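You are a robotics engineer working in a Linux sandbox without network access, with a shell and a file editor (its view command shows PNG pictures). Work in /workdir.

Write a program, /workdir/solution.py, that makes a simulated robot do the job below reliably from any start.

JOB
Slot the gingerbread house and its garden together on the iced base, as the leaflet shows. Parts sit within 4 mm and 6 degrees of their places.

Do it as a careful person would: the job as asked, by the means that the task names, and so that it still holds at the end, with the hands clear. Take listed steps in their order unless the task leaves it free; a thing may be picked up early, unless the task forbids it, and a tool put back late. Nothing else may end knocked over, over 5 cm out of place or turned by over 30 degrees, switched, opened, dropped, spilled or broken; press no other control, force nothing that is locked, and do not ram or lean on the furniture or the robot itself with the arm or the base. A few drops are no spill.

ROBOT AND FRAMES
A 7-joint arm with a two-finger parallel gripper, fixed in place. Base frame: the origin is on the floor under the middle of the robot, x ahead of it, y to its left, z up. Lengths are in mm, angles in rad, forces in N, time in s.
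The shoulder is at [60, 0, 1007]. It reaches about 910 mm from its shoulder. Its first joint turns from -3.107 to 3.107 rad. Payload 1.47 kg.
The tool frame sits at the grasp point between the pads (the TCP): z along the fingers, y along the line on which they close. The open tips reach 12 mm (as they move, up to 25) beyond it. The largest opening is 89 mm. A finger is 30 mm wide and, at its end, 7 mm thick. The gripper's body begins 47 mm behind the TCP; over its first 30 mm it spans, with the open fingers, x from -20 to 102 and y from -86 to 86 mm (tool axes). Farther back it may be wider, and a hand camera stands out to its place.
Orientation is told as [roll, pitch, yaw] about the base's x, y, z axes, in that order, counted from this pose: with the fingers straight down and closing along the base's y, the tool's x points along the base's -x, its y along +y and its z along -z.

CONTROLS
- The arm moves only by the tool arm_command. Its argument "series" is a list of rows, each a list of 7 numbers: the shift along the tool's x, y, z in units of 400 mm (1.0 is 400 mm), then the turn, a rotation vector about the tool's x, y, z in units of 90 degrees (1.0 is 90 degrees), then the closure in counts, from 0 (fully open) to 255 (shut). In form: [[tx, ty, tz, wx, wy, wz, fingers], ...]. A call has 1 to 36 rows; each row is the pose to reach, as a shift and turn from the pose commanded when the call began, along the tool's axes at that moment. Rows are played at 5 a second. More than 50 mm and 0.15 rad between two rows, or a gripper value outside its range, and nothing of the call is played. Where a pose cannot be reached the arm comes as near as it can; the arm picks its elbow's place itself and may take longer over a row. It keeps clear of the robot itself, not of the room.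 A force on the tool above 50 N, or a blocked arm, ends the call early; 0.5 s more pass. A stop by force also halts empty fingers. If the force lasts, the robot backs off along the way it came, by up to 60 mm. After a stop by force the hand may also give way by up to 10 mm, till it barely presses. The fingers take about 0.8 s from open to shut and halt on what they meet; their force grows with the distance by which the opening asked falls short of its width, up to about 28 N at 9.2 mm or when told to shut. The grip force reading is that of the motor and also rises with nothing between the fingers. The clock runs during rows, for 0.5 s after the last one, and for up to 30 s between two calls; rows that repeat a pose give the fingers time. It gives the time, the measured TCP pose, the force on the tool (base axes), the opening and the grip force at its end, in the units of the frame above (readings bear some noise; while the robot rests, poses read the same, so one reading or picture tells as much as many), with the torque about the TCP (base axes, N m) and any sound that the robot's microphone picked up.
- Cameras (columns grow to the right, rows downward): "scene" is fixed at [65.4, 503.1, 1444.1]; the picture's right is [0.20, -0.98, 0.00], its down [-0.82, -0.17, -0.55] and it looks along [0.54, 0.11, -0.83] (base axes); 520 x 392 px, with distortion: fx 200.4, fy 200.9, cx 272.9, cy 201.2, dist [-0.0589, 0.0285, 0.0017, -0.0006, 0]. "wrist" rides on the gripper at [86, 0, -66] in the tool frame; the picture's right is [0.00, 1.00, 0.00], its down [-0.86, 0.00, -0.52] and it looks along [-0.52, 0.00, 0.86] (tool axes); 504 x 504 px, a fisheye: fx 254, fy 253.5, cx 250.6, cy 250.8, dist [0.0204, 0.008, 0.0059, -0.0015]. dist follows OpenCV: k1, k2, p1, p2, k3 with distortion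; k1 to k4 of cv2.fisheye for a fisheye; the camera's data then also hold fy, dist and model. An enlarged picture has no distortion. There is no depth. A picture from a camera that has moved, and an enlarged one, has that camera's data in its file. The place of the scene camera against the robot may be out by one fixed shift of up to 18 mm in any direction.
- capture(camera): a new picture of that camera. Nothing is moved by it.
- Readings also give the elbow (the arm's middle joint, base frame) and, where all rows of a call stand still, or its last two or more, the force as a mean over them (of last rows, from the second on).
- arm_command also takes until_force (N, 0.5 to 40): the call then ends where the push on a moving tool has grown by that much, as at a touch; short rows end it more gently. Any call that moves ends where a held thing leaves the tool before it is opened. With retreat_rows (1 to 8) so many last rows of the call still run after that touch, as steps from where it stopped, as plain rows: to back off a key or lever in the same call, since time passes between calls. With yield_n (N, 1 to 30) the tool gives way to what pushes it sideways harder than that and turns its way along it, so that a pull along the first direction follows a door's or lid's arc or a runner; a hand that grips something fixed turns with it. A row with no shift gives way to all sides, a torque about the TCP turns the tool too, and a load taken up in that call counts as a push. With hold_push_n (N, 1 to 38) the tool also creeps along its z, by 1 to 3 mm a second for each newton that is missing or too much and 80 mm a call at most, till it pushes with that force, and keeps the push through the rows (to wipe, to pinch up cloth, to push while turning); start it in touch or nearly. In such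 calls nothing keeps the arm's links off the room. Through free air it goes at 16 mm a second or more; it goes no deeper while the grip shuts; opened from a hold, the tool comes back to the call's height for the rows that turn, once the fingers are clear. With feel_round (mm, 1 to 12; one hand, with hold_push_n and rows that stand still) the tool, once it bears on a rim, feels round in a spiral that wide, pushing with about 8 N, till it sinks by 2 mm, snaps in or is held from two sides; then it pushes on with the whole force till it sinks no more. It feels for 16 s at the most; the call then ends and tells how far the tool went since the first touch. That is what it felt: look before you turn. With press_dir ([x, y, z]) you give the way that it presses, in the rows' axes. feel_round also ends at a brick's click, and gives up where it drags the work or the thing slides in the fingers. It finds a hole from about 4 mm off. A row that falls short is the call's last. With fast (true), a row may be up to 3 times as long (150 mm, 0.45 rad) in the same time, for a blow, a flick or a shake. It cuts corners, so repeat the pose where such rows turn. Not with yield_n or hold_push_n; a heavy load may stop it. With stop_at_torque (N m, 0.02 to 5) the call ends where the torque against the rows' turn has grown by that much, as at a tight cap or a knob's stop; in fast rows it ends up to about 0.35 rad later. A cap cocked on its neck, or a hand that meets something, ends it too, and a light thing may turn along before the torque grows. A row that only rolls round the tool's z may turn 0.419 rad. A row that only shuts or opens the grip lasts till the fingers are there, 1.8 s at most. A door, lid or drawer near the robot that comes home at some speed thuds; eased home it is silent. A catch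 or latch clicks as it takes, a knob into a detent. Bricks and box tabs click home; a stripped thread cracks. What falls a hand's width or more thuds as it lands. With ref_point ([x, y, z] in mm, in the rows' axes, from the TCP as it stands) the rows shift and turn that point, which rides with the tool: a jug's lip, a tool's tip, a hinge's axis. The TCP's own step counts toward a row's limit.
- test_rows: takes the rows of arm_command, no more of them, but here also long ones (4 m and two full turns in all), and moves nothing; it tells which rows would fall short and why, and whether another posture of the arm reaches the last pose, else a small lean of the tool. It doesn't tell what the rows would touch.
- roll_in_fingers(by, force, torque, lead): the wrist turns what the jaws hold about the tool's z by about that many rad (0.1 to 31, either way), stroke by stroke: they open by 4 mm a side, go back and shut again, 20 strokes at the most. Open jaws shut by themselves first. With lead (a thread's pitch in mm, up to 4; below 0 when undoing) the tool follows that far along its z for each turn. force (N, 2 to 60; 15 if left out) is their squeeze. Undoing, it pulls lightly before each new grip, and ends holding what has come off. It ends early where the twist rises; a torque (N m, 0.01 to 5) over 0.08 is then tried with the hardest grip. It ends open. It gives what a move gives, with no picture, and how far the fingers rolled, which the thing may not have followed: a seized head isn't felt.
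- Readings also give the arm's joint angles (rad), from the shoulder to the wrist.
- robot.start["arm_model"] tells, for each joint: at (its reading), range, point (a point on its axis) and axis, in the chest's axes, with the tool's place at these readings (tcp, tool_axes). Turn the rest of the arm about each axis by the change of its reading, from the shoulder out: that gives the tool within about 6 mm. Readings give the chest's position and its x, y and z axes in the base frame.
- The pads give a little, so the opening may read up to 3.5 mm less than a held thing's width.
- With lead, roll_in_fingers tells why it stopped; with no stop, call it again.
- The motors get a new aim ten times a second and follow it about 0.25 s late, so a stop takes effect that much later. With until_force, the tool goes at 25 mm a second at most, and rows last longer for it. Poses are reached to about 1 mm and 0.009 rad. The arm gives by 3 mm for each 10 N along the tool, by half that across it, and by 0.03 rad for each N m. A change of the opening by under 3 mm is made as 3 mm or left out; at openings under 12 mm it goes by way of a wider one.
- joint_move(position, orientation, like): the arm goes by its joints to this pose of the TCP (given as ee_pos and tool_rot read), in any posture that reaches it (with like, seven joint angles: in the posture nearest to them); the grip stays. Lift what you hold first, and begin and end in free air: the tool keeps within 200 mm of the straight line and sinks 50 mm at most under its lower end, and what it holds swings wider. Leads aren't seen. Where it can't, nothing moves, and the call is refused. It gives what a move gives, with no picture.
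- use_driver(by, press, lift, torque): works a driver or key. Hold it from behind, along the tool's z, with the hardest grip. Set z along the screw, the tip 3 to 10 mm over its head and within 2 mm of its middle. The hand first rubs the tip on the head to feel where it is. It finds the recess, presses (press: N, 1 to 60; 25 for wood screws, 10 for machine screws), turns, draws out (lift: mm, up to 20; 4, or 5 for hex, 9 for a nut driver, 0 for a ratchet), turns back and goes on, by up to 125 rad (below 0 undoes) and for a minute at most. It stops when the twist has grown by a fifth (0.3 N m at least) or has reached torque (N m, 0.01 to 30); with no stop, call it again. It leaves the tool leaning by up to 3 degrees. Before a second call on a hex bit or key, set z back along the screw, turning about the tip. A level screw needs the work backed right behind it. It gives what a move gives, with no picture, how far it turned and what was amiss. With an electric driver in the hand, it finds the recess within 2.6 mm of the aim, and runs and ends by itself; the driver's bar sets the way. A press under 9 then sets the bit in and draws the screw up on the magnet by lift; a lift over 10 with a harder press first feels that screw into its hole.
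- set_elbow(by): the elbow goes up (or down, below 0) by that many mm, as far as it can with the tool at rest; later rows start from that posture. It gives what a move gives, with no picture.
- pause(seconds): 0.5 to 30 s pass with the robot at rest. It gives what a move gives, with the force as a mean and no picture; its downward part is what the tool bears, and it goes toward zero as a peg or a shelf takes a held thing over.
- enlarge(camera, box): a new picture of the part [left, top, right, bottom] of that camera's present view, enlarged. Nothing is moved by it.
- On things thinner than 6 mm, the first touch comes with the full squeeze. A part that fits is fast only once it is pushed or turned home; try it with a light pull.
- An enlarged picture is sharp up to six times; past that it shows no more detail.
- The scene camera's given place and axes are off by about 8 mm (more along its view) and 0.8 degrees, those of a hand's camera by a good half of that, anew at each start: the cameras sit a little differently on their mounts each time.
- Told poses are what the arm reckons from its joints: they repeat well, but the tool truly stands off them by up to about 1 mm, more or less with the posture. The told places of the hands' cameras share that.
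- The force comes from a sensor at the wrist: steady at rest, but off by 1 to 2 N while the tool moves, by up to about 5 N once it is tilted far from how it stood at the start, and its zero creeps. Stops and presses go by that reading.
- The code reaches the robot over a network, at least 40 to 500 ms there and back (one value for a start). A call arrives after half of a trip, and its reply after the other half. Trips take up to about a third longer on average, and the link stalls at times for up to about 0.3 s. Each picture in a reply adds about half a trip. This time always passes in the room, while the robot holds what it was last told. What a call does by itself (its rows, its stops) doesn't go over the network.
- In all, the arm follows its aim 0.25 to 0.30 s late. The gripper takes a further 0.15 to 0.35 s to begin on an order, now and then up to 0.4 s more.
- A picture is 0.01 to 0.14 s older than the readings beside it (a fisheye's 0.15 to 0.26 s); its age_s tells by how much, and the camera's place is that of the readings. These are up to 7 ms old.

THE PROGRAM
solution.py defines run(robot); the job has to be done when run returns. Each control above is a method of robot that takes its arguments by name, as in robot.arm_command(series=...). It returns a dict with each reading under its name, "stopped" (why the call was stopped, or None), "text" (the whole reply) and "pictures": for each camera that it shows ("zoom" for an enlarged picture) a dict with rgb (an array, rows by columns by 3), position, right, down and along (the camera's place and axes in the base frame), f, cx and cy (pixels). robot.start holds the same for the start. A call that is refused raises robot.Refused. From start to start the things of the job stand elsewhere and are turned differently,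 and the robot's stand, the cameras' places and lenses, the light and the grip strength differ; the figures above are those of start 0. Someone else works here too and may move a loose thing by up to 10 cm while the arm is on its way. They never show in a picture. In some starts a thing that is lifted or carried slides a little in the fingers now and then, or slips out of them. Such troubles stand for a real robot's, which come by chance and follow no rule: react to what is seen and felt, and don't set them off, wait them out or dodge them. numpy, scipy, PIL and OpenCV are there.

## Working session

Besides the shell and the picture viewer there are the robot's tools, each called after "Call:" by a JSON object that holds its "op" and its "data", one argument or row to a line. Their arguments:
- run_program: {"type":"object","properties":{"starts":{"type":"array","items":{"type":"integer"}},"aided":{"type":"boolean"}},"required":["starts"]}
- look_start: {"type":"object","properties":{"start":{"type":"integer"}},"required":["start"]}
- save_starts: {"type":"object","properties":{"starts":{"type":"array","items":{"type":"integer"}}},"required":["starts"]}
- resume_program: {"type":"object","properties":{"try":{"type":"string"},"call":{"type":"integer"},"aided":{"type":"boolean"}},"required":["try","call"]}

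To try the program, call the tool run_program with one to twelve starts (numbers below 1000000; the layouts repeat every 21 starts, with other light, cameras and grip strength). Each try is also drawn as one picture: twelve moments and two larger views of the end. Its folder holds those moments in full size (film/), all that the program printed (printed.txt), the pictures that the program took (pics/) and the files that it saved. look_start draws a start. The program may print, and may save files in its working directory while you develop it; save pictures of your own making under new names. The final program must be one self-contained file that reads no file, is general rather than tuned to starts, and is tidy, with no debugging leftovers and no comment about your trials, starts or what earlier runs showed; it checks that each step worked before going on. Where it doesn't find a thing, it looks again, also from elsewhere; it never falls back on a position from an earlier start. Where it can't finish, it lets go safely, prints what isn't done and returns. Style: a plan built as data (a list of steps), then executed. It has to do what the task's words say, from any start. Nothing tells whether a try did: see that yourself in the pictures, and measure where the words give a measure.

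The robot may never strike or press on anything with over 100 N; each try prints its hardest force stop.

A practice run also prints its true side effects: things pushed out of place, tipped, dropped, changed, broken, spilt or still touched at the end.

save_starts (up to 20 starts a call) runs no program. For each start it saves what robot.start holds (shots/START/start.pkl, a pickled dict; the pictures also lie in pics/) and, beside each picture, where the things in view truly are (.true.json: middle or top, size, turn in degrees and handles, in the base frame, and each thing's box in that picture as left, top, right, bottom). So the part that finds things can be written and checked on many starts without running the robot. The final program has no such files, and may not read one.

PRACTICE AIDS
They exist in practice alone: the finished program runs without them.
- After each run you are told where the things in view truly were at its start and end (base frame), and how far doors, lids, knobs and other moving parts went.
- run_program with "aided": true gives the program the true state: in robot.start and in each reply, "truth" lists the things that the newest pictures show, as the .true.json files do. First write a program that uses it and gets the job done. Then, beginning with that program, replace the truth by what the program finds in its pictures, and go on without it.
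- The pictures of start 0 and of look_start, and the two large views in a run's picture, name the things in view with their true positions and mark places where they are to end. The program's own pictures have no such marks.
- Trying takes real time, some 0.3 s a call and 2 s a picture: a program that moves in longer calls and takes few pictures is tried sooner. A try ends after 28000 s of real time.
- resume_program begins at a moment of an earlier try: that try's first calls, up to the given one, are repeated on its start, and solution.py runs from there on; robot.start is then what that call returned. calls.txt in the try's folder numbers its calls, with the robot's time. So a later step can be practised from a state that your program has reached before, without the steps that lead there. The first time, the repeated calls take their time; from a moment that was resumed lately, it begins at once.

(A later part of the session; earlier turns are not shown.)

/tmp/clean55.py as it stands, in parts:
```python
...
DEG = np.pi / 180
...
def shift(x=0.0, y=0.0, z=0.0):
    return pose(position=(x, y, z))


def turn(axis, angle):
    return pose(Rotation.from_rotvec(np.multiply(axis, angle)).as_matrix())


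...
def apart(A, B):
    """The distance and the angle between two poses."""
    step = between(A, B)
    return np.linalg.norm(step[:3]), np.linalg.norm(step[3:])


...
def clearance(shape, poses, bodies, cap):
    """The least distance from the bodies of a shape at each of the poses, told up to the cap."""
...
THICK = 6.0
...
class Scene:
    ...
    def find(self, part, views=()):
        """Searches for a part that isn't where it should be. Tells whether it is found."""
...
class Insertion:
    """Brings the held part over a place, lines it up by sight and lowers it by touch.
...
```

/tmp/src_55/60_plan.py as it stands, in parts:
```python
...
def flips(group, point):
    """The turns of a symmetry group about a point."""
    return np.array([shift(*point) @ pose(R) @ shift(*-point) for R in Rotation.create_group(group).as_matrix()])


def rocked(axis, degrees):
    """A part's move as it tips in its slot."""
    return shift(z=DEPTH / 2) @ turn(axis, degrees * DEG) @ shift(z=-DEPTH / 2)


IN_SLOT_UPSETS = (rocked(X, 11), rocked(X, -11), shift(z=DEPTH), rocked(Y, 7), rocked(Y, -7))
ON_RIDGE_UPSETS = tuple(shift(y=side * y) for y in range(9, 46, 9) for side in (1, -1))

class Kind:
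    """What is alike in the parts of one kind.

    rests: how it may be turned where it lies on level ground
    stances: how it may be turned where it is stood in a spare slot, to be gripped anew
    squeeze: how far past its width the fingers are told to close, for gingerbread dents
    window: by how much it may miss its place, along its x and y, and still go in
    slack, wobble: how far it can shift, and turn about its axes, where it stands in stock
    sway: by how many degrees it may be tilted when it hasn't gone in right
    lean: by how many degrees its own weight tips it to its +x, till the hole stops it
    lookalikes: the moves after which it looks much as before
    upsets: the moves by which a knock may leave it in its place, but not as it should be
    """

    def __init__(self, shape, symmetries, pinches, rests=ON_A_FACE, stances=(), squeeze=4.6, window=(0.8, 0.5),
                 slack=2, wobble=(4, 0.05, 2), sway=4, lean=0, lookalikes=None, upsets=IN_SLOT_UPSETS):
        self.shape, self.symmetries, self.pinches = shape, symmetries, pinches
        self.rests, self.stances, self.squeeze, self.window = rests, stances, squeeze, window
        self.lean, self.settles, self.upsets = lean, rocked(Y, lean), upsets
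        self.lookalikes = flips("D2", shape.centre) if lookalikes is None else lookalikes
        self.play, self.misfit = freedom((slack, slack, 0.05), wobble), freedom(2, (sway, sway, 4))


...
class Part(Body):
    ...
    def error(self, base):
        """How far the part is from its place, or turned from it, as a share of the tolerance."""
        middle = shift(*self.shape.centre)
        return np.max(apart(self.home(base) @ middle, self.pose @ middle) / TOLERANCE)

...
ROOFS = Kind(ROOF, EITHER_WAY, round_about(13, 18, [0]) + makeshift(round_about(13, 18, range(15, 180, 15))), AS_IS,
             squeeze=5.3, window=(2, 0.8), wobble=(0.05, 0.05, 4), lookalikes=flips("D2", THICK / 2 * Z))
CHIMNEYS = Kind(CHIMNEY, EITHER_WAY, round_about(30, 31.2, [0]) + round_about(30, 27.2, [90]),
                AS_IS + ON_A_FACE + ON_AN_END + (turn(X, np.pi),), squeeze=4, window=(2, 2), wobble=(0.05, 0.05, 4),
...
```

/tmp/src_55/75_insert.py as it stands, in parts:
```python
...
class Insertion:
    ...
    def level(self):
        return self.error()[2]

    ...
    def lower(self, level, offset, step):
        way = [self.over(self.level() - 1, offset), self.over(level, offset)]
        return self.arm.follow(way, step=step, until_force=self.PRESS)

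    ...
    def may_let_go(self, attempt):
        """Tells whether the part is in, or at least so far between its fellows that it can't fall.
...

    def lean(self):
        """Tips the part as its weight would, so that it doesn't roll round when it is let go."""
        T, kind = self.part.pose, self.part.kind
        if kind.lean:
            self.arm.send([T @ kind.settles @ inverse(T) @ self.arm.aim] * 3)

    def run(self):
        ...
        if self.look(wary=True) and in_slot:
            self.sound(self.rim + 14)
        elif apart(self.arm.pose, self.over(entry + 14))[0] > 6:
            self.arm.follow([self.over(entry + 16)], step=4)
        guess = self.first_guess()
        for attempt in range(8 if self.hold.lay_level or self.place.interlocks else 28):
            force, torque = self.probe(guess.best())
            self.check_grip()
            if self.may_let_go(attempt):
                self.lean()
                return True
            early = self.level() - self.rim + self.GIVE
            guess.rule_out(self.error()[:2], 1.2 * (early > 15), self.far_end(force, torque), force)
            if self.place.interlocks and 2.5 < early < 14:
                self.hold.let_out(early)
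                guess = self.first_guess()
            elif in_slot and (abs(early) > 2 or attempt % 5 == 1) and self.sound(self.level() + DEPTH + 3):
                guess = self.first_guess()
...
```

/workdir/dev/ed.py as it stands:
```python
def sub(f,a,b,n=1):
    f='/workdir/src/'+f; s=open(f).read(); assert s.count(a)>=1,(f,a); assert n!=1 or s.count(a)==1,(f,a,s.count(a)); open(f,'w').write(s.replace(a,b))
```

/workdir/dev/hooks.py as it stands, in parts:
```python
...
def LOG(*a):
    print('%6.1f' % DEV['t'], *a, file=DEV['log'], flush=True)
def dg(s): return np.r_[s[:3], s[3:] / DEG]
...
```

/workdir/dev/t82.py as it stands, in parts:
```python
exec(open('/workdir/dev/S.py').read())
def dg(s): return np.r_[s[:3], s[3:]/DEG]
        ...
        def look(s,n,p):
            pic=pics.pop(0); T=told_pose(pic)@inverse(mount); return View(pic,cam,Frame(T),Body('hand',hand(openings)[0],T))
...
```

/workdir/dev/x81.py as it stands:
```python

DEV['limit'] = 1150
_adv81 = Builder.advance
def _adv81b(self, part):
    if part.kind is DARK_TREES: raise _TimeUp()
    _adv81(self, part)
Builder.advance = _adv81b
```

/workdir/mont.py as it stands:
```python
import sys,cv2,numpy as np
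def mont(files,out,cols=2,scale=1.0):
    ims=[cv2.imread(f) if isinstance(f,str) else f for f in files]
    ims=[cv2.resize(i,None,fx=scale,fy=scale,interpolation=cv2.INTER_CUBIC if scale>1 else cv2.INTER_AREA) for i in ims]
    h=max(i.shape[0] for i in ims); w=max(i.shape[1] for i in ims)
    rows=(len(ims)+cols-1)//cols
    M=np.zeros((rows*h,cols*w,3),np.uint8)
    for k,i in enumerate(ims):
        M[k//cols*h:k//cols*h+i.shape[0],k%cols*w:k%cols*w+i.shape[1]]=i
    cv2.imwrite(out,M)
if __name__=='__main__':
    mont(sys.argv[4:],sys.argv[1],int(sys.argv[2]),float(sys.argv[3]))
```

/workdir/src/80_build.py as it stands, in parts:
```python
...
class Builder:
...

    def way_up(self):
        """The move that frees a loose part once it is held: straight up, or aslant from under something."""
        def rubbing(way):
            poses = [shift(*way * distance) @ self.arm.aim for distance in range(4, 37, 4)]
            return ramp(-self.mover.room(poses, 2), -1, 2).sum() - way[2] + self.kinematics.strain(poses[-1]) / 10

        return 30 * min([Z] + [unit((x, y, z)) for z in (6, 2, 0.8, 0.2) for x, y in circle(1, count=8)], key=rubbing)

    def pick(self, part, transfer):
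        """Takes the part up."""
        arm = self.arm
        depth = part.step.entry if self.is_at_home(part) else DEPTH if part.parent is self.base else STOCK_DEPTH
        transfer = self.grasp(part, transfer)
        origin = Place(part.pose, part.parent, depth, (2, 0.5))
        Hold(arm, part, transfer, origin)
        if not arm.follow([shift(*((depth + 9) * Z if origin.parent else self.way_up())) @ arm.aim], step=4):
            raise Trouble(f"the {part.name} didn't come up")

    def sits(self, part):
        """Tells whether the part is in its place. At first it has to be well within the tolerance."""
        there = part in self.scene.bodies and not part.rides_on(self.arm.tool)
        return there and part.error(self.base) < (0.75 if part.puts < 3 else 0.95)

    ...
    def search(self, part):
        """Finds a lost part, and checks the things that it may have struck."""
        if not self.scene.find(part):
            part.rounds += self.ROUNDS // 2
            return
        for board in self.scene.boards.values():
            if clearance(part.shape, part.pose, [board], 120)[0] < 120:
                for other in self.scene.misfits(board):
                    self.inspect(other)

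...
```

```bash
cd /workdir; python3 dev/roofstats.py | cut -c1-260 | tail -40; cat dev/S.py; cat build.sh
```

```text
138 attempts [  0 114  13   5   1   1   3   0   0   0   0   0   0   0   0   0   0   1]
examined mean [-0.13  2.5  -1.12 -0.24 -0.06  0.65] sd [ 1.1  27.53  8.59  2.73  2.84  7.22]
level [-2.4 -1.4 -1.  -0.5  0.5  5.2  9. ]
040 65 r 0 40 1 [(3.9, -0.0)] [1.7, -0.3, -0.4] [-0.1, -0.1, -0.3, -0.1, 0.7, 0.3]
040 66 l 0 40 1 [(5.4, 0.1)] [0.5, -0.3, -0.3] [-0.1, -0.2, -0.6, 0.5, 0.3, -0.2]
040 69 l 0 40 1 [(4.5, 0.7)] [0.4, 1.1, 0.6] [3.5, -0.9, 4.4, -6.7, 1.4, 5.6]
040 69 r 40 10 6 [(9.1, 1.4), (8.1, 2.3), (5.3, 1.7), (8.5, 3.8), (5.0, -0.1)] [-0.9, -2.2, -1.3] [-12.0, 322.3, -100.7, -30.4, -31.9, 84.3]
040 69 r 40 54 1 [(3.8, -0.1)] [-0.9, 0.9, -1.1] [0.0, 0.0, -0.0, 0.0, 0.0, -0.0]
040 69 r 8 10 3 [(8.8, 2.0), (8.2, 2.1), (5.8, 0.6)] [1.0, 5.5, 0.4] [0.0, 0.0, -0.0, -0.0, 0.0, 0.0]
040 70 l 0 40 6 [(14.3, 1.7), (14.2, 1.9), (9.1, 3.8), (13.1, 3.4), (4.1, 0.3)] [4.0, -3.9, -6.4] [207.1, -14.0, -266.1, -3.2, 39.9, -8.8]
040 70 l 0 40 2 [(12.4, 1.9), (5.5, 0.3)] [0.8, 0.4, 2.1] [-0.6, -0.9, 1.5, -3.8, -3.5, 0.2]
040 72 l 30 20 1 [(9.0, 2.5)] [-0.6, 0.3, -0.4] [-0.0, 0.0, -0.0, 0.0, 0.0, 0.0]
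040 72 l 13 23 2 [(8.3, 1.8), (3.6, 0.9)] [-1.7, -3.8, 1.2] [-0.0, 0.0, -0.0, -0.0, -0.0, 0.0]
043 15 l 0 40 2 [(6.9, 0.7), (2.5, 0.1)] [-0.5, 2.5, 0.5] [0.3, -0.8, -0.8, 0.3, -1.1, -0.2]
043 17 r 20 44 6 [(7.3, 1.2), (6.4, 0.2), (7.0, 1.0), (6.6, 1.1), (6.2, 1.1)] [2.8, -4.8, 0.3] [340.8, -9.9, 193.4, -0.0, -40.0, 0.4]
045 101 l 0 40 1 [(4.6, 0.5)] [0.8, -0.7, 0.1] [-0.0, 1.0, -0.6, 0.0, -0.8, -0.1]
045 102 l 0 40 1 [(5.2, 0.6)] [1.2, 0.4, -3.1] [-0.2, 0.6, 2.7, 4.7, 0.8, 0.0]
045 102 l 41 40 17 [(9.6, 3.9), (9.3, 4.1), (8.8, 2.5), (8.3, 2.9), (5.6, 0.9)] [-2.7, -1.0, -3.3] [0.3, 0.1, -0.8, 0.2, -0.3, 0.1]
049 131 l 0 40 1 [(3.0, 0.4)] [-0.1, 0.4, 0.4] [-0.3, 0.1, -0.6, -0.2, 0.7, -0.2]
049 134 l 0 40 1 [(2.6, 0.4)] [1.1, -2.8, -1.2] [-0.1, -1.2, -0.4, 0.4, -0.3, 0.1]
049 135 l 50 60 2 [(11.8, 2.3), (5.1, 0.1)] [-2.9, -6.4, 0.6] [0.1, -0.2, -0.6, 0.2, -0.0, 0.2]
049 136 l 0 40 1 [(4.6, 0.1)] [0.2, 0.5, -0.3] [-0.0, -0.2, -1.1, -0.4, 0.6, 0.1]
050 139 r 10 41 1 [(6.0, 0.7)] [-0.2, 0.2, 1.7] [0.2, -0.2, -0.0, -0.4, -0.4, -0.1]
050 142 l 70 75 1 [(4.5, 0.4)] [0.1, -0.2, -0.2] [0.2, 0.3, -0.7, -0.1, -0.0, 0.1]
050 143 r 20 44 1 [(2.4, 1.3)] [-4.3, 1.8, 0.8] [-0.7, 0.5, -0.6, 0.1, 0.0, 0.0]
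050 144 r 0 40 4 [(6.8, 0.2), (9.0, 1.5), (8.6, 3.4), (-1.4, 1.5)] [0.5, 5.7, -0.4] [-0.2, 0.3, 0.0, 0.8, 0.8, -0.1]
051 151 l 0 40 2 [(7.0, 0.4), (3.6, 0.1)] [1.1, 1.7, 2.4] [-0.1, -0.1, -0.8, -0.4, 0.3, 0.1]
051 152 l 0 40 3 [(8.0, 1.8), (12.0, 1.3), (4.7, 0.3)] [-4.4, -3.8, 1.9] [-0.4, 1.5, -0.6, -0.2, 0.7, -0.1]
051 156 l 50 60 3 [(9.4, 3.0), (9.1, 1.6), (3.9, 0.5)] [1.4, 1.8, 0.7] [0.1, -1.1, -0.2, 0.0, 0.0, -0.1]
053 159 r 0 40 3 [(10.9, 4.5), (11.2, 1.4), (0.6, 0.6)] [-0.5, -0.8, 6.7] [-0.4, 0.3, -1.0, -0.1, 1.6, 0.2]
053 160 l 0 40 1 [(1.9, -0.2)] [1.1, 0.1, -0.5] [0.0, 0.1, -0.8, 0.7, 0.6, -0.7]
053 170 r 0 40 3 [(6.3, 0.9), (7.7, 2.0), (-0.6, 0.7)] [-1.9, 0.7, 1.0] [0.7, -0.7, -0.2, -0.0, -1.0, -0.1]
053 171 l 0 40 1 [(2.1, 0.2)] [-0.1, -0.1, 0.4] [0.1, 0.2, -0.4, 0.4, 0.3, -0.3]
056 179 l 0 40 5 [(6.2, 0.0), (7.0, -0.2), (10.2, 1.8), (9.8, 3.0), (0.7, 0.0)] [1.9, 2.0, -3.7] [0.0, 0.6, -0.7, -0.4, -0.8, -0.1]
"""offline helpers on top of the sources"""
import glob,sys,os,json,pickle,time
for _f in sorted(glob.glob('/workdir/src/[0-9]*.py')): exec(compile(open(_f).read(),_f,'exec'),globals())
sys.path.insert(0,'/workdir')
from mont import mont
np.set_printoptions(precision=2,suppress=True,linewidth=200)
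def loadpic(f):
    d=json.load(open(f[:-4]+'.json'))
    for k in ('position','right','down','along','dist'):
        if k in d: d[k]=np.array(d[k],float)
    d['rgb']=cv2.imread(f)[...,::-1].copy(); d['file']=f; return d
def loadrun(r,kind=''):
    return [loadpic(f) for f in sorted(glob.glob(f'/workdir/runs/{r}/pics/*{kind}.png'),key=lambda f:int(os.path.basename(f).split('_')[0]))]
MOUNT0=pose(Rotation.from_matrix(np.array([[0,1,0],[-0.8557,0,-0.5175],[-0.5175,0,0.8557]]).T).as_matrix(),[86.15,0.1,-66.4])
def wview(pic,cam,w=89):
    tool=Frame(told_pose(pic)@inverse(MOUNT0)); return View(pic,cam,tool,Body('hand',hand(int(round(w)))[0],np.eye(4),tool))
def draw(view,outlines,s=1.0):
    im=cv2.resize(np.ascontiguousarray(view.picture['rgb'][...,::-1]),None,fx=s,fy=s,interpolation=cv2.INTER_CUBIC)
    for o in outlines:
        if o.view is not view: continue
        u=view.project(carry(o.body.pose,o.points)); m=o.matched() if o.places is not None else np.zeros(len(u))
        for k,(p,g) in enumerate(zip(u,m)):
            cv2.circle(im,tuple(np.round(((p+.5)*s-.5)*4).astype(int).tolist()),4,(255,255,0) if g>.3 else (255,0,255),-1,cv2.LINE_AA,2)
    return im
def ortho(view,T,x0,x1,y0,y1,s):
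    xs=np.arange(x0,x1,1/s)+.5/s; ys=np.arange(y1,y0,-1/s)-.5/s
    A,B=np.meshgrid(xs,ys); u=view.project(carry(T,np.stack([A,B,0*A],-1))).astype(np.float32)
    return cv2.remap(np.ascontiguousarray(view.picture['rgb'][...,::-1]),u[...,0],u[...,1],cv2.INTER_CUBIC)
def grid(im,x0,x1,y0,y1,s,step=10,lab=20):
    ov=im.copy()
    for x in range(int(np.ceil(x0/step))*step,int(x1)+1,step):
        u=int(round((x-x0)*s-.5)); cv2.line(ov,(u,0),(u,im.shape[0]),(255,255,0),1)
    for y in range(int(np.ceil(y0/step))*step,int(y1)+1,step):
        v=int(round((y1-y)*s-.5)); cv2.line(ov,(0,v),(im.shape[1],v),(255,255,0),1)
    im=cv2.addWeighted(ov,0.3,im,0.7,0)
    for x in range(int(np.ceil(x0/lab))*lab,int(x1)+1,lab): cv2.putText(im,str(x),(int((x-x0)*s)+1,12),0,0.4,(0,255,255),1)
    for y in range(int(np.ceil(y0/lab))*lab,int(y1)+1,lab): cv2.putText(im,str(y),(1,int((y1-y)*s)-2),0,0.4,(0,255,255),1)
    return im
def looks(run):
    """the views that Eyes.look took, with the bodies as then believed"""
    L=pickle.load(open(f'/workdir/runs/{run}/looks.pkl','rb'))
    files=sorted(glob.glob(f'/workdir/runs/{run}/pics/*.png'),key=lambda f:int(os.path.basename(f).split('_')[0]))
    files=[f for f in files if not os.path.basename(f).startswith('000_')]
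    files=files[len(files)-len(L):]
    for l,f in zip(L,files): l['file']=f
    return L
def lview(l):
    c=Camera(l['camlocal']); c.gains=l['gains']
    return View(loadpic(l['file']),c,Frame(l['carrier']),Body('hand',hand(l['w'])[l['cam']=='scene'],l['hand']))
def lbodies(l):
    sh={s.label:s.kind.shape for s in PLAN}|dict(table=TABLE,base=BASE,rack=RACK,tray=TRAY,leaflet=LEAFLET)
    B={n:Body(n,sh[n],T) for n,T,p in l['bodies']}
    for n,T,p in l['bodies']:
        if p in B: B[n].put(T,B[p])
    return B
#!/bin/bash
# build.sh [extra files appended]
cat /workdir/src/[0-9]*.py "$@" > /workdir/solution.py
```

```bash
cd /workdir; cat src/50_arm.py | sed -n 1,260p
```

```text
# ---------------------------------------------------------------------------------------------
# The arm
# ---------------------------------------------------------------------------------------------

FINGERS_DOWN = pose(np.diag([-1.0, 1.0, -1.0]))


class Trouble(Exception):
    """A step didn't go as planned."""


class Kinematics:
    """Forward and inverse kinematics, for many postures at once."""

    def __init__(self, start):
        model = start["arm_model"]
        chest = pose(np.array(start["chest axes"]).T, start["chest position"])
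        self.zero = np.array(model["at"])
        self.low, self.high = np.array(model["range"]).T + [[0.15], [-0.15]]
        self.low[0], self.high[0] = -2.3, 2.3
        self.points = carry(chest, model["point"])
        self.axes = unit(np.array(model["axis"]) @ chest[:3, :3].T)
        self.tool = pose(Rotation.from_matrix(chest[:3, :3] @ np.array(model["tool_axes"]).T).as_matrix(),
                         carry(chest, model["tcp"]))

    def forward(self, joints):
        """The tool's pose in each posture, and a point on each joint's axis with its direction."""
        turns = Rotation.from_rotvec((self.axes * (joints - self.zero)[..., None]).reshape(-1, 3))
        turns = turns.as_matrix().reshape(-1, 7, 3, 3)
        R, t = np.tile(np.eye(3), (len(joints), 1, 1)), np.zeros((len(joints), 3))
        points, axes = [], []
        for k in range(7):
            points.append(R @ self.points[k] + t)
            axes.append(R @ self.axes[k])
            R = R @ turns[:, k]
            t = points[-1] - R @ self.points[k]
        moves = np.tile(np.eye(4), (len(joints), 1, 1))
        moves[:, :3, :3], moves[:, :3, 3] = R, t
        return moves @ self.tool, np.stack(points, 1), np.stack(axes, 1)

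    def solve(self, poses, joints):
        """Postures for the poses, found from the given ones, and by how much each misses."""
        for k in range(30):
            tools, points, axes = self.forward(joints)
            tcp = tools[:, :3, 3]
            turns = Rotation.from_matrix(poses[:, :3, :3] @ tools[:, :3, :3].transpose(0, 2, 1)).as_rotvec()
            error = np.concatenate([poses[:, :3, 3] - tcp, 200 * turns], 1)
            miss = np.linalg.norm(error, axis=1)
            loose = ((joints > self.low) & (joints < self.high)) | (k % 4 == 0)
            J = np.concatenate([np.cross(axes, tcp[:, None] - points), 200 * axes], 2)
            J *= (loose * (1, 1, 0.3, 1, 1, 1, 1))[..., None]
            damped = J.transpose(0, 2, 1) @ J + (20 + 5 * miss)[:, None, None] * np.eye(6)
            step = (J @ np.linalg.solve(damped, error[..., None]))[..., 0] * (1, 1, 0.3, 1, 1, 1, 1)
            step *= np.minimum(1, 0.6 / (np.abs(step).max(1, keepdims=True) + 1e-9))
            joints = np.clip(joints + step, self.low, self.high)
        return joints, miss

    def outward(self, point):
        return unit((point - self.points[1]) * (1, 1, 0))

    def swivel(self, joints):
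        """How far the elbow is swung away from its highest place."""
        shoulder, elbow, wrist = self.forward(joints[None])[1][0, 1::2]
        upright, arm = (unit(np.cross(wrist - shoulder, v)) for v in (Z, elbow - shoulder))
        return np.arccos(np.clip(upright @ arm, -1, 1))

    def stretch(self, poses):
        """How far the wrist has to be from the shoulder, at least, for each pose."""
        wrist = carry(inverse(self.tool), self.points[5])
        shoulder = ((self.points[1] - poses[..., :3, 3])[..., None, :] @ poses[..., :3, :3])[..., 0, :]
        return np.hypot(np.linalg.norm(shoulder[..., :2], axis=-1) - np.hypot(*wrist[:2]), shoulder[..., 2] - wrist[2])

    def strain(self, poses):
        """What it costs to reach that far, or that near: infinite where out of reach."""
        stretch = self.stretch(poses)
        cost = 4 * ramp(stretch, 610, 645) ** 2 + 10 * ramp(-stretch, -340, -210) ** 2
        return np.where((stretch > 210) & (stretch < 642), cost, np.inf)

    def postures(self, poses):
        """The elbow-up posture for each pose, and how awkward it is: infinite where out of reach.

        A wrist that is all but straight may flip over, so such poses count as out of reach.
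        """
        poses = np.reshape(poses, (-1, 4, 4))
        seeds = np.tile([0, 0.3, 0, 1.6, 0, 1.2, 0], (len(poses), 3, 1))
        seeds[..., 0] = bearing(self.outward(poses[:, :3, 3]).T)[:, None]
        seeds[..., 6] = (-2.1, 0, 2.1)
        joints, miss = self.solve(poses.repeat(3, 0), seeds.reshape(-1, 7))
        awkward = (2 * ramp(np.abs(joints[:, 6]), 2.5, 2.9) + 7 * ramp(-joints[:, 5], -0.6, -0.15) ** 2
                   + 4 * ramp(np.abs(joints[:, 4]), 1.0, 2.0) + joints[:, 2] ** 2)
        sound = (miss < 2) & (joints[:, 5] > 0.15) & (np.abs(joints[:, 4]) < 2)
        awkward = np.where(sound, awkward, np.inf).reshape(-1, 3) + self.strain(poses)[:, None]
        return joints.reshape(-1, 3, 7)[np.arange(len(poses)), awkward.argmin(1)], awkward.min(1)


def tool_turn(yaw, lean=0.0, towards=0.0):
    """The tool with its camera side to the bearing yaw and its fingers leaning towards another."""
    return turn((np.sin(towards), -np.cos(towards), 0), lean) @ turn(Z, yaw + np.pi) @ FINGERS_DOWN


def yaw_and_lean(T):
    """Splits the tool's turn into a yaw and a lean that follows it, as a rotation vector."""
    lean = unit(np.cross(-Z, T[:3, 2])) * np.arccos(np.clip(-T[2, 2], -1, 1))
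    return bearing((turn(lean, -1) @ T)[:3, 0]), lean


def steps_through(poses, step, swing):
    """The poses after the first, filled in and thinned out to even steps of at most that size."""
    moves = np.array([between(A, B) for A, B in zip(poses, poses[1:])])
    sizes = np.maximum(np.linalg.norm(moves[:, :3], axis=1) / step, np.linalg.norm(moves[:, 3:], axis=1) / swing)
    ends = np.cumsum(sizes + 1e-9)
    steps = []
    for along in np.linspace(0, ends[-1], int(np.ceil(ends[-1])) + 1)[1:]:
        k = min(np.searchsorted(ends, along), len(ends) - 1)
        steps.append(poses[k] @ twist(moves[k] * (1 - (ends[k] - along) / (sizes[k] + 1e-9))))
    return steps


class Arm:
    """Commands the robot and keeps its latest readings.

    Rows count from the pose last commanded, about which the readings scatter. That pose, the aim,
    is reckoned from the rows sent and from the mean of the readings since the last long move. The
    hand camera's pictures tell the tool's pose a little differently, and all poses go by them.
    """

    def __init__(self, robot):
        self.robot, self.kinematics, self.tool = robot, Kinematics(robot.start), Frame(np.eye(4))
        self.offset = np.eye(4)
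        self.take(robot.start)
        self.closure = self.counts(self.opening)

    @property
    def pose(self):
        return self.tool.local

    def take(self, reply, aim=None):
        angles, position = reply["tool_rot"], reply["ee_pos"]
        self.reading = pose(Rotation.from_euler("xyz", angles).as_matrix(), position) @ FINGERS_DOWN
        self.tool.local = self.reading @ self.offset
        self.wrench = np.array([reply["ft_force"], 1000 * np.array(reply["ft_torque"])])
        self.joints, self.opening = np.array(reply["joint angles"]), reply["gripper_width"]
        self.stopped, self.grip_force = reply.get("stopped"), reply["grip_force"]
        if aim is None or self.stopped or apart(aim, self.aim)[0] > 20 or apart(aim, self.pose)[0] > 2:
            self.aim, self.readings = self.pose, 1
        else:
            self.readings = min(self.readings + 1, 4)
            self.aim = aim @ twist(between(aim, self.pose) / self.readings)

    def sighted(self, T):
        """Takes up the tool's pose as a picture tells it."""
        offset = inverse(self.reading) @ T
        self.aim, self.offset, self.tool.local = self.aim @ inverse(self.offset) @ offset, offset, T

    @staticmethod
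    def counts(opening):
        return int(np.interp(opening, [0, 22.4, 30, 47.3, 88.8], [255, 190, 170, 120, 0]))

    def send(self, poses, **options):
        """One call with a row for each pose. Tells whether nothing stopped it."""
        scale = np.r_[[400] * 3, [np.pi / 2] * 3]
        rows = [(between(self.aim, T) / scale).tolist() + [self.closure] for T in poses]
        self.take(self.robot.arm_command(series=rows, **options), poses[-1])
        return not self.stopped

    def follow(self, poses, step=36.0, swing=0.12, **options):
        """Goes through the poses and comes to rest. Tells whether it got to the last one."""
        poses = list(poses)
        while poses:
            poses = steps_through([self.aim] + poses, step, swing)
            far = [apart(self.aim, T)[1] > 2.6 or apart(self.aim, T)[0] > 395 for T in poses[:34]] + [True]
            rows, poses = poses[:far.index(True)], poses[far.index(True):]
            if not self.send(rows + rows[-1:] * (0 if poses else 2), **options):
                return False
            if apart(self.pose, rows[-1])[0] > 8:
                return False
        return True

    def settle(self, T, away):
        """Goes to a pose close by. The arm ignores tiny steps, so it comes to it from a little way off."""
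        aside = shift(*(2.5 * away)) @ T @ turn(T[:3, :3].T @ away, 1.25 * DEG)
        return self.send(steps_through([self.aim, aside], 8, 0.05) + [aside, T, T, T])

    def fingers(self, opening):
        self.closure = self.counts(opening)
        aim, readings = self.aim, self.readings
        if self.send([aim]):
            self.aim, self.readings = aim, readings

    def pinch(self, width, squeeze, force=13):
        """Closes the fingers by the squeeze past a width, and anew, more tightly, till they press about so hard."""
        self.fingers(width - squeeze)
        for _ in range(2):
            if self.holds(width) and self.grip_force < force - 3:
                squeeze += (force - self.grip_force) / 2.6
                self.fingers(width + 2)
                self.fingers(width - squeeze)

    def holds(self, width):
        """Tells whether the fingers press on something of about that width."""
        dropped = "left" in str(self.stopped)
        return self.grip_force > 1 and max(3, width - 4.5) < self.opening < width + 2.5 and not dropped

    def raise_elbow(self):
        with suppress(self.robot.Refused):
            self.take(self.robot.set_elbow(by=300))

    def is_tangled(self):
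        joints = self.joints
        return joints[5] < 0.1 or np.abs(joints[[0, 4]]).max() > 2.45 or self.kinematics.swivel(joints) > 1.1

    def jump(self, T, joints):
        """Goes to the pose by the joints. Tells whether it got there."""
        angles = Rotation.from_matrix((T @ FINGERS_DOWN)[:3, :3]).as_euler("xyz")
        try:
            self.take(self.robot.joint_move(position=T[:3, 3].tolist(), orientation=angles.tolist(),
                                            like=joints.tolist()))
        except self.robot.Refused:
            return False
        return apart(self.pose, T)[0] < 5

    def sweep(self, start, goal, windings):
        """Poses round the robot from the start to the goal, with whole turns added to the tool's yaw."""
        centre = self.kinematics.points[1] * (1, 1, 0)
        ends = []
        for T in (start, goal):
            x, y, z = T[:3, 3] - centre
            yaw, lean = yaw_and_lean(T)
            ends.append([np.hypot(x, y), np.arctan2(y, x), z, yaw, *lean])
        ends[1][3] = ends[0][3] + wrap(ends[1][3] - ends[0][3]) + 2 * np.pi * windings
        return [spot(*(centre + (radius * np.cos(angle), radius * np.sin(angle), z))) @ turn(lean, 1) @ tool_turn(yaw)
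                for radius, angle, z, yaw, *lean in np.linspace(*ends, 25)]

    def windings(self, goal, joints):
        """The whole turns to add to the tool's yaw, so that the wrist ends as in that posture."""
        yaws = np.unwrap([yaw_and_lean(T)[0] for T in self.kinematics.forward(np.linspace(self.joints, joints, 30))[0]])
        return round((yaws[-1] - yaws[0] - wrap(yaw_and_lean(goal)[0] - yaw_and_lean(self.pose)[0])) / (2 * np.pi))
```

```bash
cd /workdir; cp -r src /tmp/src_56; cat > /tmp/e1.py <<'EOF'
import sys; sys.path.insert(0,'/workdir/dev')
from ed import sub
sub('75_insert.py','''    def lean(self):
''','''    def is_cocked(self):
        """Tells whether a roof panel hangs on top of one of its tabs, and has turned in the fingers for it."""
        offset = self.error()[:2]
        for _ in range(3):
            if self.part.kind is not ROOFS or self.level() < 1.8:
                return False
            self.lower(-2.5, offset, 0.9)
        self.look()
        return self.level() > 1.8 and abs(self.error()[3]) > 2.5 * DEG

    def lean(self):
''')
sub('75_insert.py','''            if self.may_let_go(attempt):
''','''            if self.may_let_go(attempt) and not self.is_cocked():
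''')
sub('60_plan.py','''ON_RIDGE_UPSETS =''','''ON_TAB_UPSETS = tuple(shift(y=-40 * side) @ turn(X, 7 * DEG * side) @ turn(Z, swing * DEG) @ shift(y=40 * side)
                      for swing in (0, 7, -7) for side in (1, -1))
ON_RIDGE_UPSETS =''')
sub('60_plan.py','''    upsets: the moves by which a knock may leave it in its place, but not as it should be
''','''    upsets: the moves by which a knock may leave it in its place, but not as it should be
    allowance: the share of the tolerance by which it may seem off when it has gone in right
''')
sub('60_plan.py','''                 slack=2, wobble=(4, 0.05, 2), sway=4, lean=0, lookalikes=None, upsets=IN_SLOT_UPSETS):''',
'''                 slack=2, wobble=(4, 0.05, 2), sway=4, lean=0, lookalikes=None, upsets=IN_SLOT_UPSETS, allowance=0.75):''')
sub('60_plan.py','''        self.lean, self.settles, self.upsets = lean, rocked(Y, lean), upsets
''','''        self.lean, self.settles, self.upsets, self.allowance = lean, rocked(Y, lean), upsets, allowance
''')
sub('60_plan.py','''lookalikes=flips("D2", THICK / 2 * Z))
''','''lookalikes=flips("D2", THICK / 2 * Z),
             upsets=ON_TAB_UPSETS, allowance=0.55)
''')
sub('80_build.py','''(0.75 if part.puts < 3 else 0.95)''','''(part.kind.allowance if part.puts < 3 else 0.95)''')
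sub('80_build.py','''    def way_up(self):
''','''    def way_up(self, up):
''')
sub('80_build.py','''.sum() - way[2] + self.kinematics''','''.sum() - way @ up + self.kinematics''')
sub('80_build.py','''        return 30 * min([Z] + [''','''        return 30 * min([up] + [''')
sub('80_build.py','''        """Takes the part up."""
        arm = self.arm
''','''        """Takes the part up. Out of its place it comes the way that it went in."""
        arm, place = self.arm, self.base.pose @ part.step.place
        up = place[:3, 2] if apart(place, part.pose)[0] < 30 else Z
''')
sub('80_build.py','''(depth + 9) * Z if origin.parent else self.way_up()''','''(depth + 9) * up if origin.parent else self.way_up(up)''')
sub('80_build.py','''        if not self.scene.find(part):
            part.rounds += self.ROUNDS // 2
            return
        for board in self.scene.boards.values():
            if clearance(''','''        lost = not self.scene.find(part)
        part.rounds += lost * self.ROUNDS // 2
        for board in self.scene.boards.values():
            if lost or clearance(''')
EOF
python3 /tmp/e1.py; awk 'length>120' src/*.py; python3 dev/t82.py
```

```text
      [ 1.7  0.5  2.2  4.   0.4 -2.1] 199 0.55 False
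      [ 0.9 -0.5  4.8  6.7  0.2 -1.2] 257 0.73 False
      [ 0.1 -1.8  5.1  0.7  4.1 -1.2] 136 0.37 False
      [0.3 0.8 3.4 7.1 2.4 1.2] 187 0.55 False
      [ 0.7 -2.9  5.1 -3.5  1.6  4.4] 110 0.28 True
      [ 0.9 -0.5  4.8  6.7  0.2 -1.2] 257 0.73 False
      [-2.7 -1.1  5.6  0.4  4.1 -1.5] 78 0.21 True
056_start179 right roof panel True [ 0.9 -0.5  4.8  6.7  0.2 -1.2] error 1.29
      [-0.3 -0.5 -0.3 -0.4  0.4  0.4] 319 0.83 False
056_start179 right roof panel True [-0.3 -0.5 -0.3 -0.4  0.4  0.4] error 0.13
      [-1.4 -0.6 -3.4 -0.3  0.1  4.9] 82 0.24 True
      [-4.2  1.4  5.7  9.1 -4.5  6.3] 178 0.63 False
      [-3.6 -0.8  5.8 -2.5 -8.5  1.4] 111 0.30 True
      [-4.8  1.6  5.8  9.3 -3.8  7.6] 179 0.63 False
      [ 2.9 -2.5  6.6 -2.8 -6.4  4.9] 62 0.16 True
      [ 3.2 -0.7  6.6 10.1 -3.7 -7.8] 86 0.24 True
      [-4.4 -0.5  5.6 -1.1 -5.5 -3.6] 89 0.26 True
056_start174 right roof panel True [-4.8  1.6  5.8  9.3 -3.8  7.6] error 2.10
      [-1.3  1.1  4.2  0.1 -9.4 -4. ] 157 0.39 False
      [-2.4  3.1  5.6  4.2 -4.9 -5.2] 124 0.33 False
      [-2.2 -0.8  5.7 -7.8 -5.9 -5.5] 250 0.62 False
      [-4.5  2.7  5.5  3.4 -5.1  6.2] 94 0.25 True
      [-2.4 -0.5  5.7 -8.4 -5.6  1.2] 219 0.52 False
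      [  3.2   0.9   6.3   5.3  -3.9 -10.7] 93 0.23 True
      [-5.  -1.2  3.2 -7.7 -3.2 -6.3] 284 0.70 False
056_start174 right roof panel True [-5.  -1.2  3.2 -7.7 -3.2 -6.3] error 1.75
```

```bash
cd /workdir; cat dev/mkresume.py; grep -n "MOVE\|DONE" runs/056_start179/dev.log | sed -n 9,20p; cat > dev/x82.py <<'EOF'

_ins82 = Insertion.run
def _ins82b(self):
    part = self.part
    self.biased = None
    if part.kind is ROOFS and not getattr(part, 'tested', False):
        part.tested = True
        self.biased = self.place.local
        self.place.local = self.place.local @ shift(2.4) @ turn(Z, 3.4 * DEG)
    return _ins82(self)
Insertion.run = _ins82b
_cock82 = Insertion.is_cocked
def _cock82b(self):
    lv = self.level()
    r = _cock82(self)
    LOG('  COCKED', r, 'from %.1f' % lv, dg(self.error()))
    return r and not (self.was_biased and 'right' in self.part.name)
Insertion.is_cocked = _cock82b
_probe82 = Insertion.probe
def _probe82b(self, offset):
    r = _probe82(self, offset)
    self.was_biased = self.biased is not None
    if self.was_biased:
        self.place.local, self.biased = self.biased, None
    return r
Insertion.probe = _probe82b
EOF
```

```text
"""mkresume.py RUN t [RUN t ...]: writes dev/_state.py with the believed state at the first look after time t; prints the call to resume from"""
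exec(open('/workdir/dev/S.py').read())
import base64
run,t=sys.argv[1],float(sys.argv[2])
start=run.split('start')[1]
if os.path.exists(f'/workdir/runs/{run}/states.pkl'):
    S=min(pickle.load(open(f'/workdir/runs/{run}/states.pkl','rb')),key=lambda s:abs(s['t']-t))
else:
    L=looks(run); k=max(k for k,l in enumerate(L) if l['t']<=t+0.05)
    s0=pickle.load(open(f'/workdir/shots/{start}/start.pkl','rb'))
    cams={l['cam']:(l['camlocal'],l['gains']) for l in L[:k+2]}
    calls=[l.split() for l in open(f'/workdir/runs/{run}/calls.txt')]
    S=dict(t=t,bodies=L[k+1]['bodies'],cams=cams,start={k:s0[k] for k in ('arm_model','chest axes','chest position')},call=max(int(c[0]) for c in calls if float(c[1])<=t+0.05))
open('/workdir/dev/_state.py','w').write('import pickle, base64\nSTATE = pickle.loads(base64.b64decode(%r))\n'%base64.b64encode(pickle.dumps(S)))
print('resume at call',S['call'],'t',S['t'])
339: 474.6 MOVE front gable
380: 537.5 DONE front gable [ 0.  0.  0.  0. -0. -0.] rounds 1
381: 537.5 MOVE snowman
444: 652.2 DONE snowman [ 0. -0. -0.  0. -0. -0.] rounds 1
445: 652.2 MOVE left roof panel
515: 786.0 DONE left roof panel [ 0. -0.  0. -0. -0. -0.] rounds 1
516: 786.0 MOVE right roof panel
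551: 845.5 DONE right roof panel [-0. -0.  0.  0.  0. -0.] rounds 1
552: 845.5 MOVE chimney
586: 893.2 DONE chimney [ 0. -0.  0. -0. -0. -0.] rounds 1
```

```bash
cd /workdir; python3 dev/mkresume.py 056_start179 652.2; sed -i "s/DEV\['limit'\] = 1150/DEV['limit'] = 1800/" dev/x81.py; ./build.sh dev/_state.py dev/hooks.py dev/x81.py dev/x82.py; python3 -c "import ast;ast.parse(open('solution.py').read())"
```

```text
resume at call 317 t 652.2
```

Call:
{"op": "resume_program", "data": {
  "try": "056_start179",
  "call": 317
}}

```text
start 179: the program ran to its end; ended at 986 s after 159 calls; force stops 0; side effects: none; picture: runs/057_start179/film.png
truly, at the start (base frame, mm): iced house base middle [453.0, 329.0, 750.0], turned -48.0 degrees; gingerbread side wall middle [262.0, 673.0, 780.0], turned -43.0 degrees; gingerbread gable middle [303.0, 717.0, 803.0], turned -43.0 degrees; dark tree half middle [196.0, 653.0, 782.0], turned -43.0 degrees; light tree half middle [293.0, 561.0, 787.0], turned -43.0 degrees; gingerbread fence middle [179.0, 586.0, 767.0], turned -43.0 degrees; gingerbread roof panel middle [649.0, 157.0, 772.0], turned -34.0 degrees; candy cane middle [567.0, 76.0, 782.0], turned -34.0 degrees; gingerbread side wall middle [358.0, 582.0, 780.0], turned -43.0 degrees; gingerbread gable middle [399.0, 626.0, 803.0], turned -43.0 degrees; dark tree half middle [244.0, 607.0, 782.0], turned -43.0 degrees; light tree half middle [341.0, 516.0, 787.0], turned -43.0 degrees; gingerbread fence middle [275.0, 495.0, 767.0], turned -43.0 degrees; gingerbread roof panel middle [755.0, 84.0, 772.0], turned -34.0 degrees; candy cane middle [616.0, 42.0, 782.0], turned -34.0 degrees; chocolate door middle [190.0, 500.0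, 773.0], turned -43.0 degrees
truly, at the end (base frame, mm): iced house base middle [453.0, 329.0, 750.0], turned -48.0 degrees; gingerbread side wall middle [513.0, 323.0, 783.0], turned 42.0 degrees; gingerbread gable middle [453.0, 329.0, 806.0], turned 132.0 degrees; dark tree half middle [189.0, 624.0, 782.0], turned -44.0 degrees; light tree half middle [285.0, 531.0, 787.0], turned -44.0 degrees; gingerbread fence middle [172.0, 557.0, 767.0], turned -44.0 degrees; gingerbread roof panel middle [454.0, 389.0, 840.0], turned -48.0 degrees; candy cane middle [567.0, 76.0, 782.0], turned -34.0 degrees; gingerbread side wall middle [452.0, 389.0, 783.0], turned 42.0 degrees; gingerbread gable middle [512.0, 383.0, 806.0], turned -48.0 degrees; dark tree half middle [236.0, 578.0, 782.0], turned -44.0 degrees; light tree half middle [333.0, 486.0, 787.0], turned -43.0 degrees; gingerbread fence middle [267.0, 464.0, 767.0], turned -44.0 degrees; gingerbread roof panel middle [512.0, 324.0, 840.0], turned -48.0 degrees; candy cane middle [616.0, 42.0, 782.0], turned -34.0 degrees; chocolate door middle [445.0, 321.0, 776.0], turned -48.0 degrees
TIME UP
```

```bash
cd /workdir; grep -E "MOVE|DONE|PROBE|COCKED|examined|held|TROUBLE|STOP|grip|way_up|inspected" runs/057_start179/dev.log | cut -c1-220
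```

```text
 652.5 MOVE left roof panel
 652.5   grip (array([ 0.,  0., 33.]), array([ 0., -1.,  0.]), 'lean 0 40 cost 7.9', 'w', np.float64(18.0), 'to', array([-36.,  40.,  70.])) 1.6s
 679.3   STOP stopped in row 5: the held thing left the tool; the commanded pose is  [0.1, 0.2, 0.6] w 12.8
 679.3 TROUBLE the arm didn't get through
 700.1   examined True [ 180.6  -11.8 -243.9    4.5   39.8   12.2] 
 700.1   grip (array([ 0.,  0., 33.]), array([ 0., -1.,  0.]), 'lean 0 40 cost 7.9', 'w', np.float64(18.0), 'to', array([-36.,  40.,  70.])) 0.1s
 740.6   held [-1.58 -3.13 28.54 -0.55  0.41 -1.67] IH [-3.1  0.4 -0.   0.1  0.9 -1.6] w 16.8 
 744.4   held [ 0.14 -0.03 15.89 -0.29 -0.69 -0.95] IH [-3.6  0.1 -0.  -0.3  1.4 -2.5] w 16.8 
 754.2   PROBE [0. 0.] at [-0.24  0.43  9.33  0.53 -0.    0.07] F [ 1.74 -0.12  1.41] end -0.0
 756.0   held [-0.17  0.11 15.19  0.83  0.01  1.15] IH [-4.1  0.2 -0.  -0.4  1.  -1.5] w 16.8 
 769.7   STOP stopped in row 9: the force on the tool changed by as much as was aske [0.3, -0.4, 2.1] w 16.8
 769.7   PROBE [ 0.4 -0.9] at [ 0.99 -0.66  1.96  0.15 -0.04  0.16] F [ 1.38 -0.13  1.19] end -0.0
 771.2   STOP stopped in row 4: the force on the tool changed by as much as was aske [0.1, -0.1, 1.7] w 16.8
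 771.2   COCKED False from 2.0 [ 1.01 -0.42  1.65 -0.18  0.02 -0.24]
 786.3   examined True [-0.3  0.6 -0.3 -0.4 -1.2  0.1] 
 786.3 DONE left roof panel [ 0. -0.  0. -0.  0. -0.] rounds 2
 786.3 MOVE right roof panel
 786.3   grip (array([ 0.,  6., 34.]), array([ 0. , -1. , -0.2]), 'lean 10 41 cost 8.5', 'w', np.float64(18.0), 'to', array([36., 40., 70.])) 0.1s
 810.6   held [ 2.01  0.64 27.11 -0.02  0.07  3.19] IH [0.3 0.5 0.  0.5 0.1 0.1] w 16.8 
 814.3   held [ 2.71  0.14 16.41 -0.01  0.37  3.19] IH [0.3 0.4 0.  0.8 0.1 0.1] w 16.8 
 831.4   STOP stopped in row 7: the force on the tool changed by as much as was aske [1.2, 0.4, 1.4] w 16.8
 831.4   PROBE [0. 0.] at [-0.27 -0.19  4.77 -0.13 -0.02  0.05] F [-0.85  0.41  1.35] end 0.0
 832.9   STOP stopped in row 3: the force on the tool changed by as much as was aske [0.8, 0.0, 1.1] w 16.8
 834.5   STOP stopped in row 4: the force on the tool changed by as much as was aske [0.3, 0.8, 1.2] w 16.8
 836.3   STOP stopped in row 5: the force on the tool changed by as much as was aske [0.4, 0.5, 1.2] w 16.8
 836.3   held [2.77 0.46 4.3  0.02 0.42 0.98] IH [ 1.2  0.3  0.   1.6 -0.1  1.1] w 16.8 
 836.3   COCKED False from 4.8 [2.77 0.46 4.3  0.02 0.42 0.98]
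 854.0   examined True [ 6.2 -0.8  5.2 -6.6  0.9  9.4] 
 877.9   examined True [ 6.2 -0.7  5.4 -6.6  1.2  9. ] 
 877.9   grip (array([ 0.,  0., 33.]), array([ 0., -1.,  0.]), 'lean 41 40 cost 9.6', 'w', np.float64(18.0), 'to', array([36., 40., 70.])) 0.1s
 896.3   held [-0.26 -0.26 27.82  0.98  0.63  0.14] IH [-0.5  0.5 -0.   0.7 -1.2  0.2] w 17.2 
 899.9   held [-0.19  0.04 16.43  0.55  0.92  0.25] IH [-0.4  0.2 -0.   1.8 -1.6  0.4] w 17.2 
 918.5   STOP stopped in row 14: the force on the tool changed by as much as was ask [0.7, 0.5, 0.8] w 17.2
 918.5   PROBE [0. 0.] at [ 0.05  0.46 -1.19  0.07 -0.05  0.03] F [-0.21  0.23  1.  ] end -0.0
 918.5   COCKED False from -1.2 [ 0.05  0.46 -1.19  0.07 -0.05  0.03]
 935.1   examined True [-0.4  0.1 -0.8  0.3  1.6  0.5] 
 935.1 DONE right roof panel [-0.  0.  0. -0. -0.  0.] rounds 2
 935.1 MOVE chimney
 935.1   grip (array([ 0.,  0., 34.]), array([0., 1., 0.]), 'lean 0 0 cost 0.4', 'w', np.float64(31.2), 'to', array([ 0., 40., 97.])) 0.5s
 965.1   held [-0.81  2.97 16.98 -0.82  0.29 -0.05] IH [-0.3  0.   0.   0.1 -0.7 -0. ] w 29.6 
 969.0   held [ 0.16 -0.31  4.76 -0.92 -0.03 -0.1 ] IH [-0.1  0.   0.   0.1 -1.4 -0.1] w 29.6 
 977.3   PROBE [0. 0.] at [ 0.11 -0.2  -0.23  0.17  0.08 -0.09] F [-0.99 -0.05  3.1 ] end 0.0
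 977.3   COCKED False from -0.2 [ 0.11 -0.2  -0.23  0.17  0.08 -0.09]
 985.5   examined True [ 0.   0.2 -0.5  0.2  0.1 -0.3] 
 985.5 DONE chimney [-0. -0.  0. -0. -0.  0.] rounds 1
```

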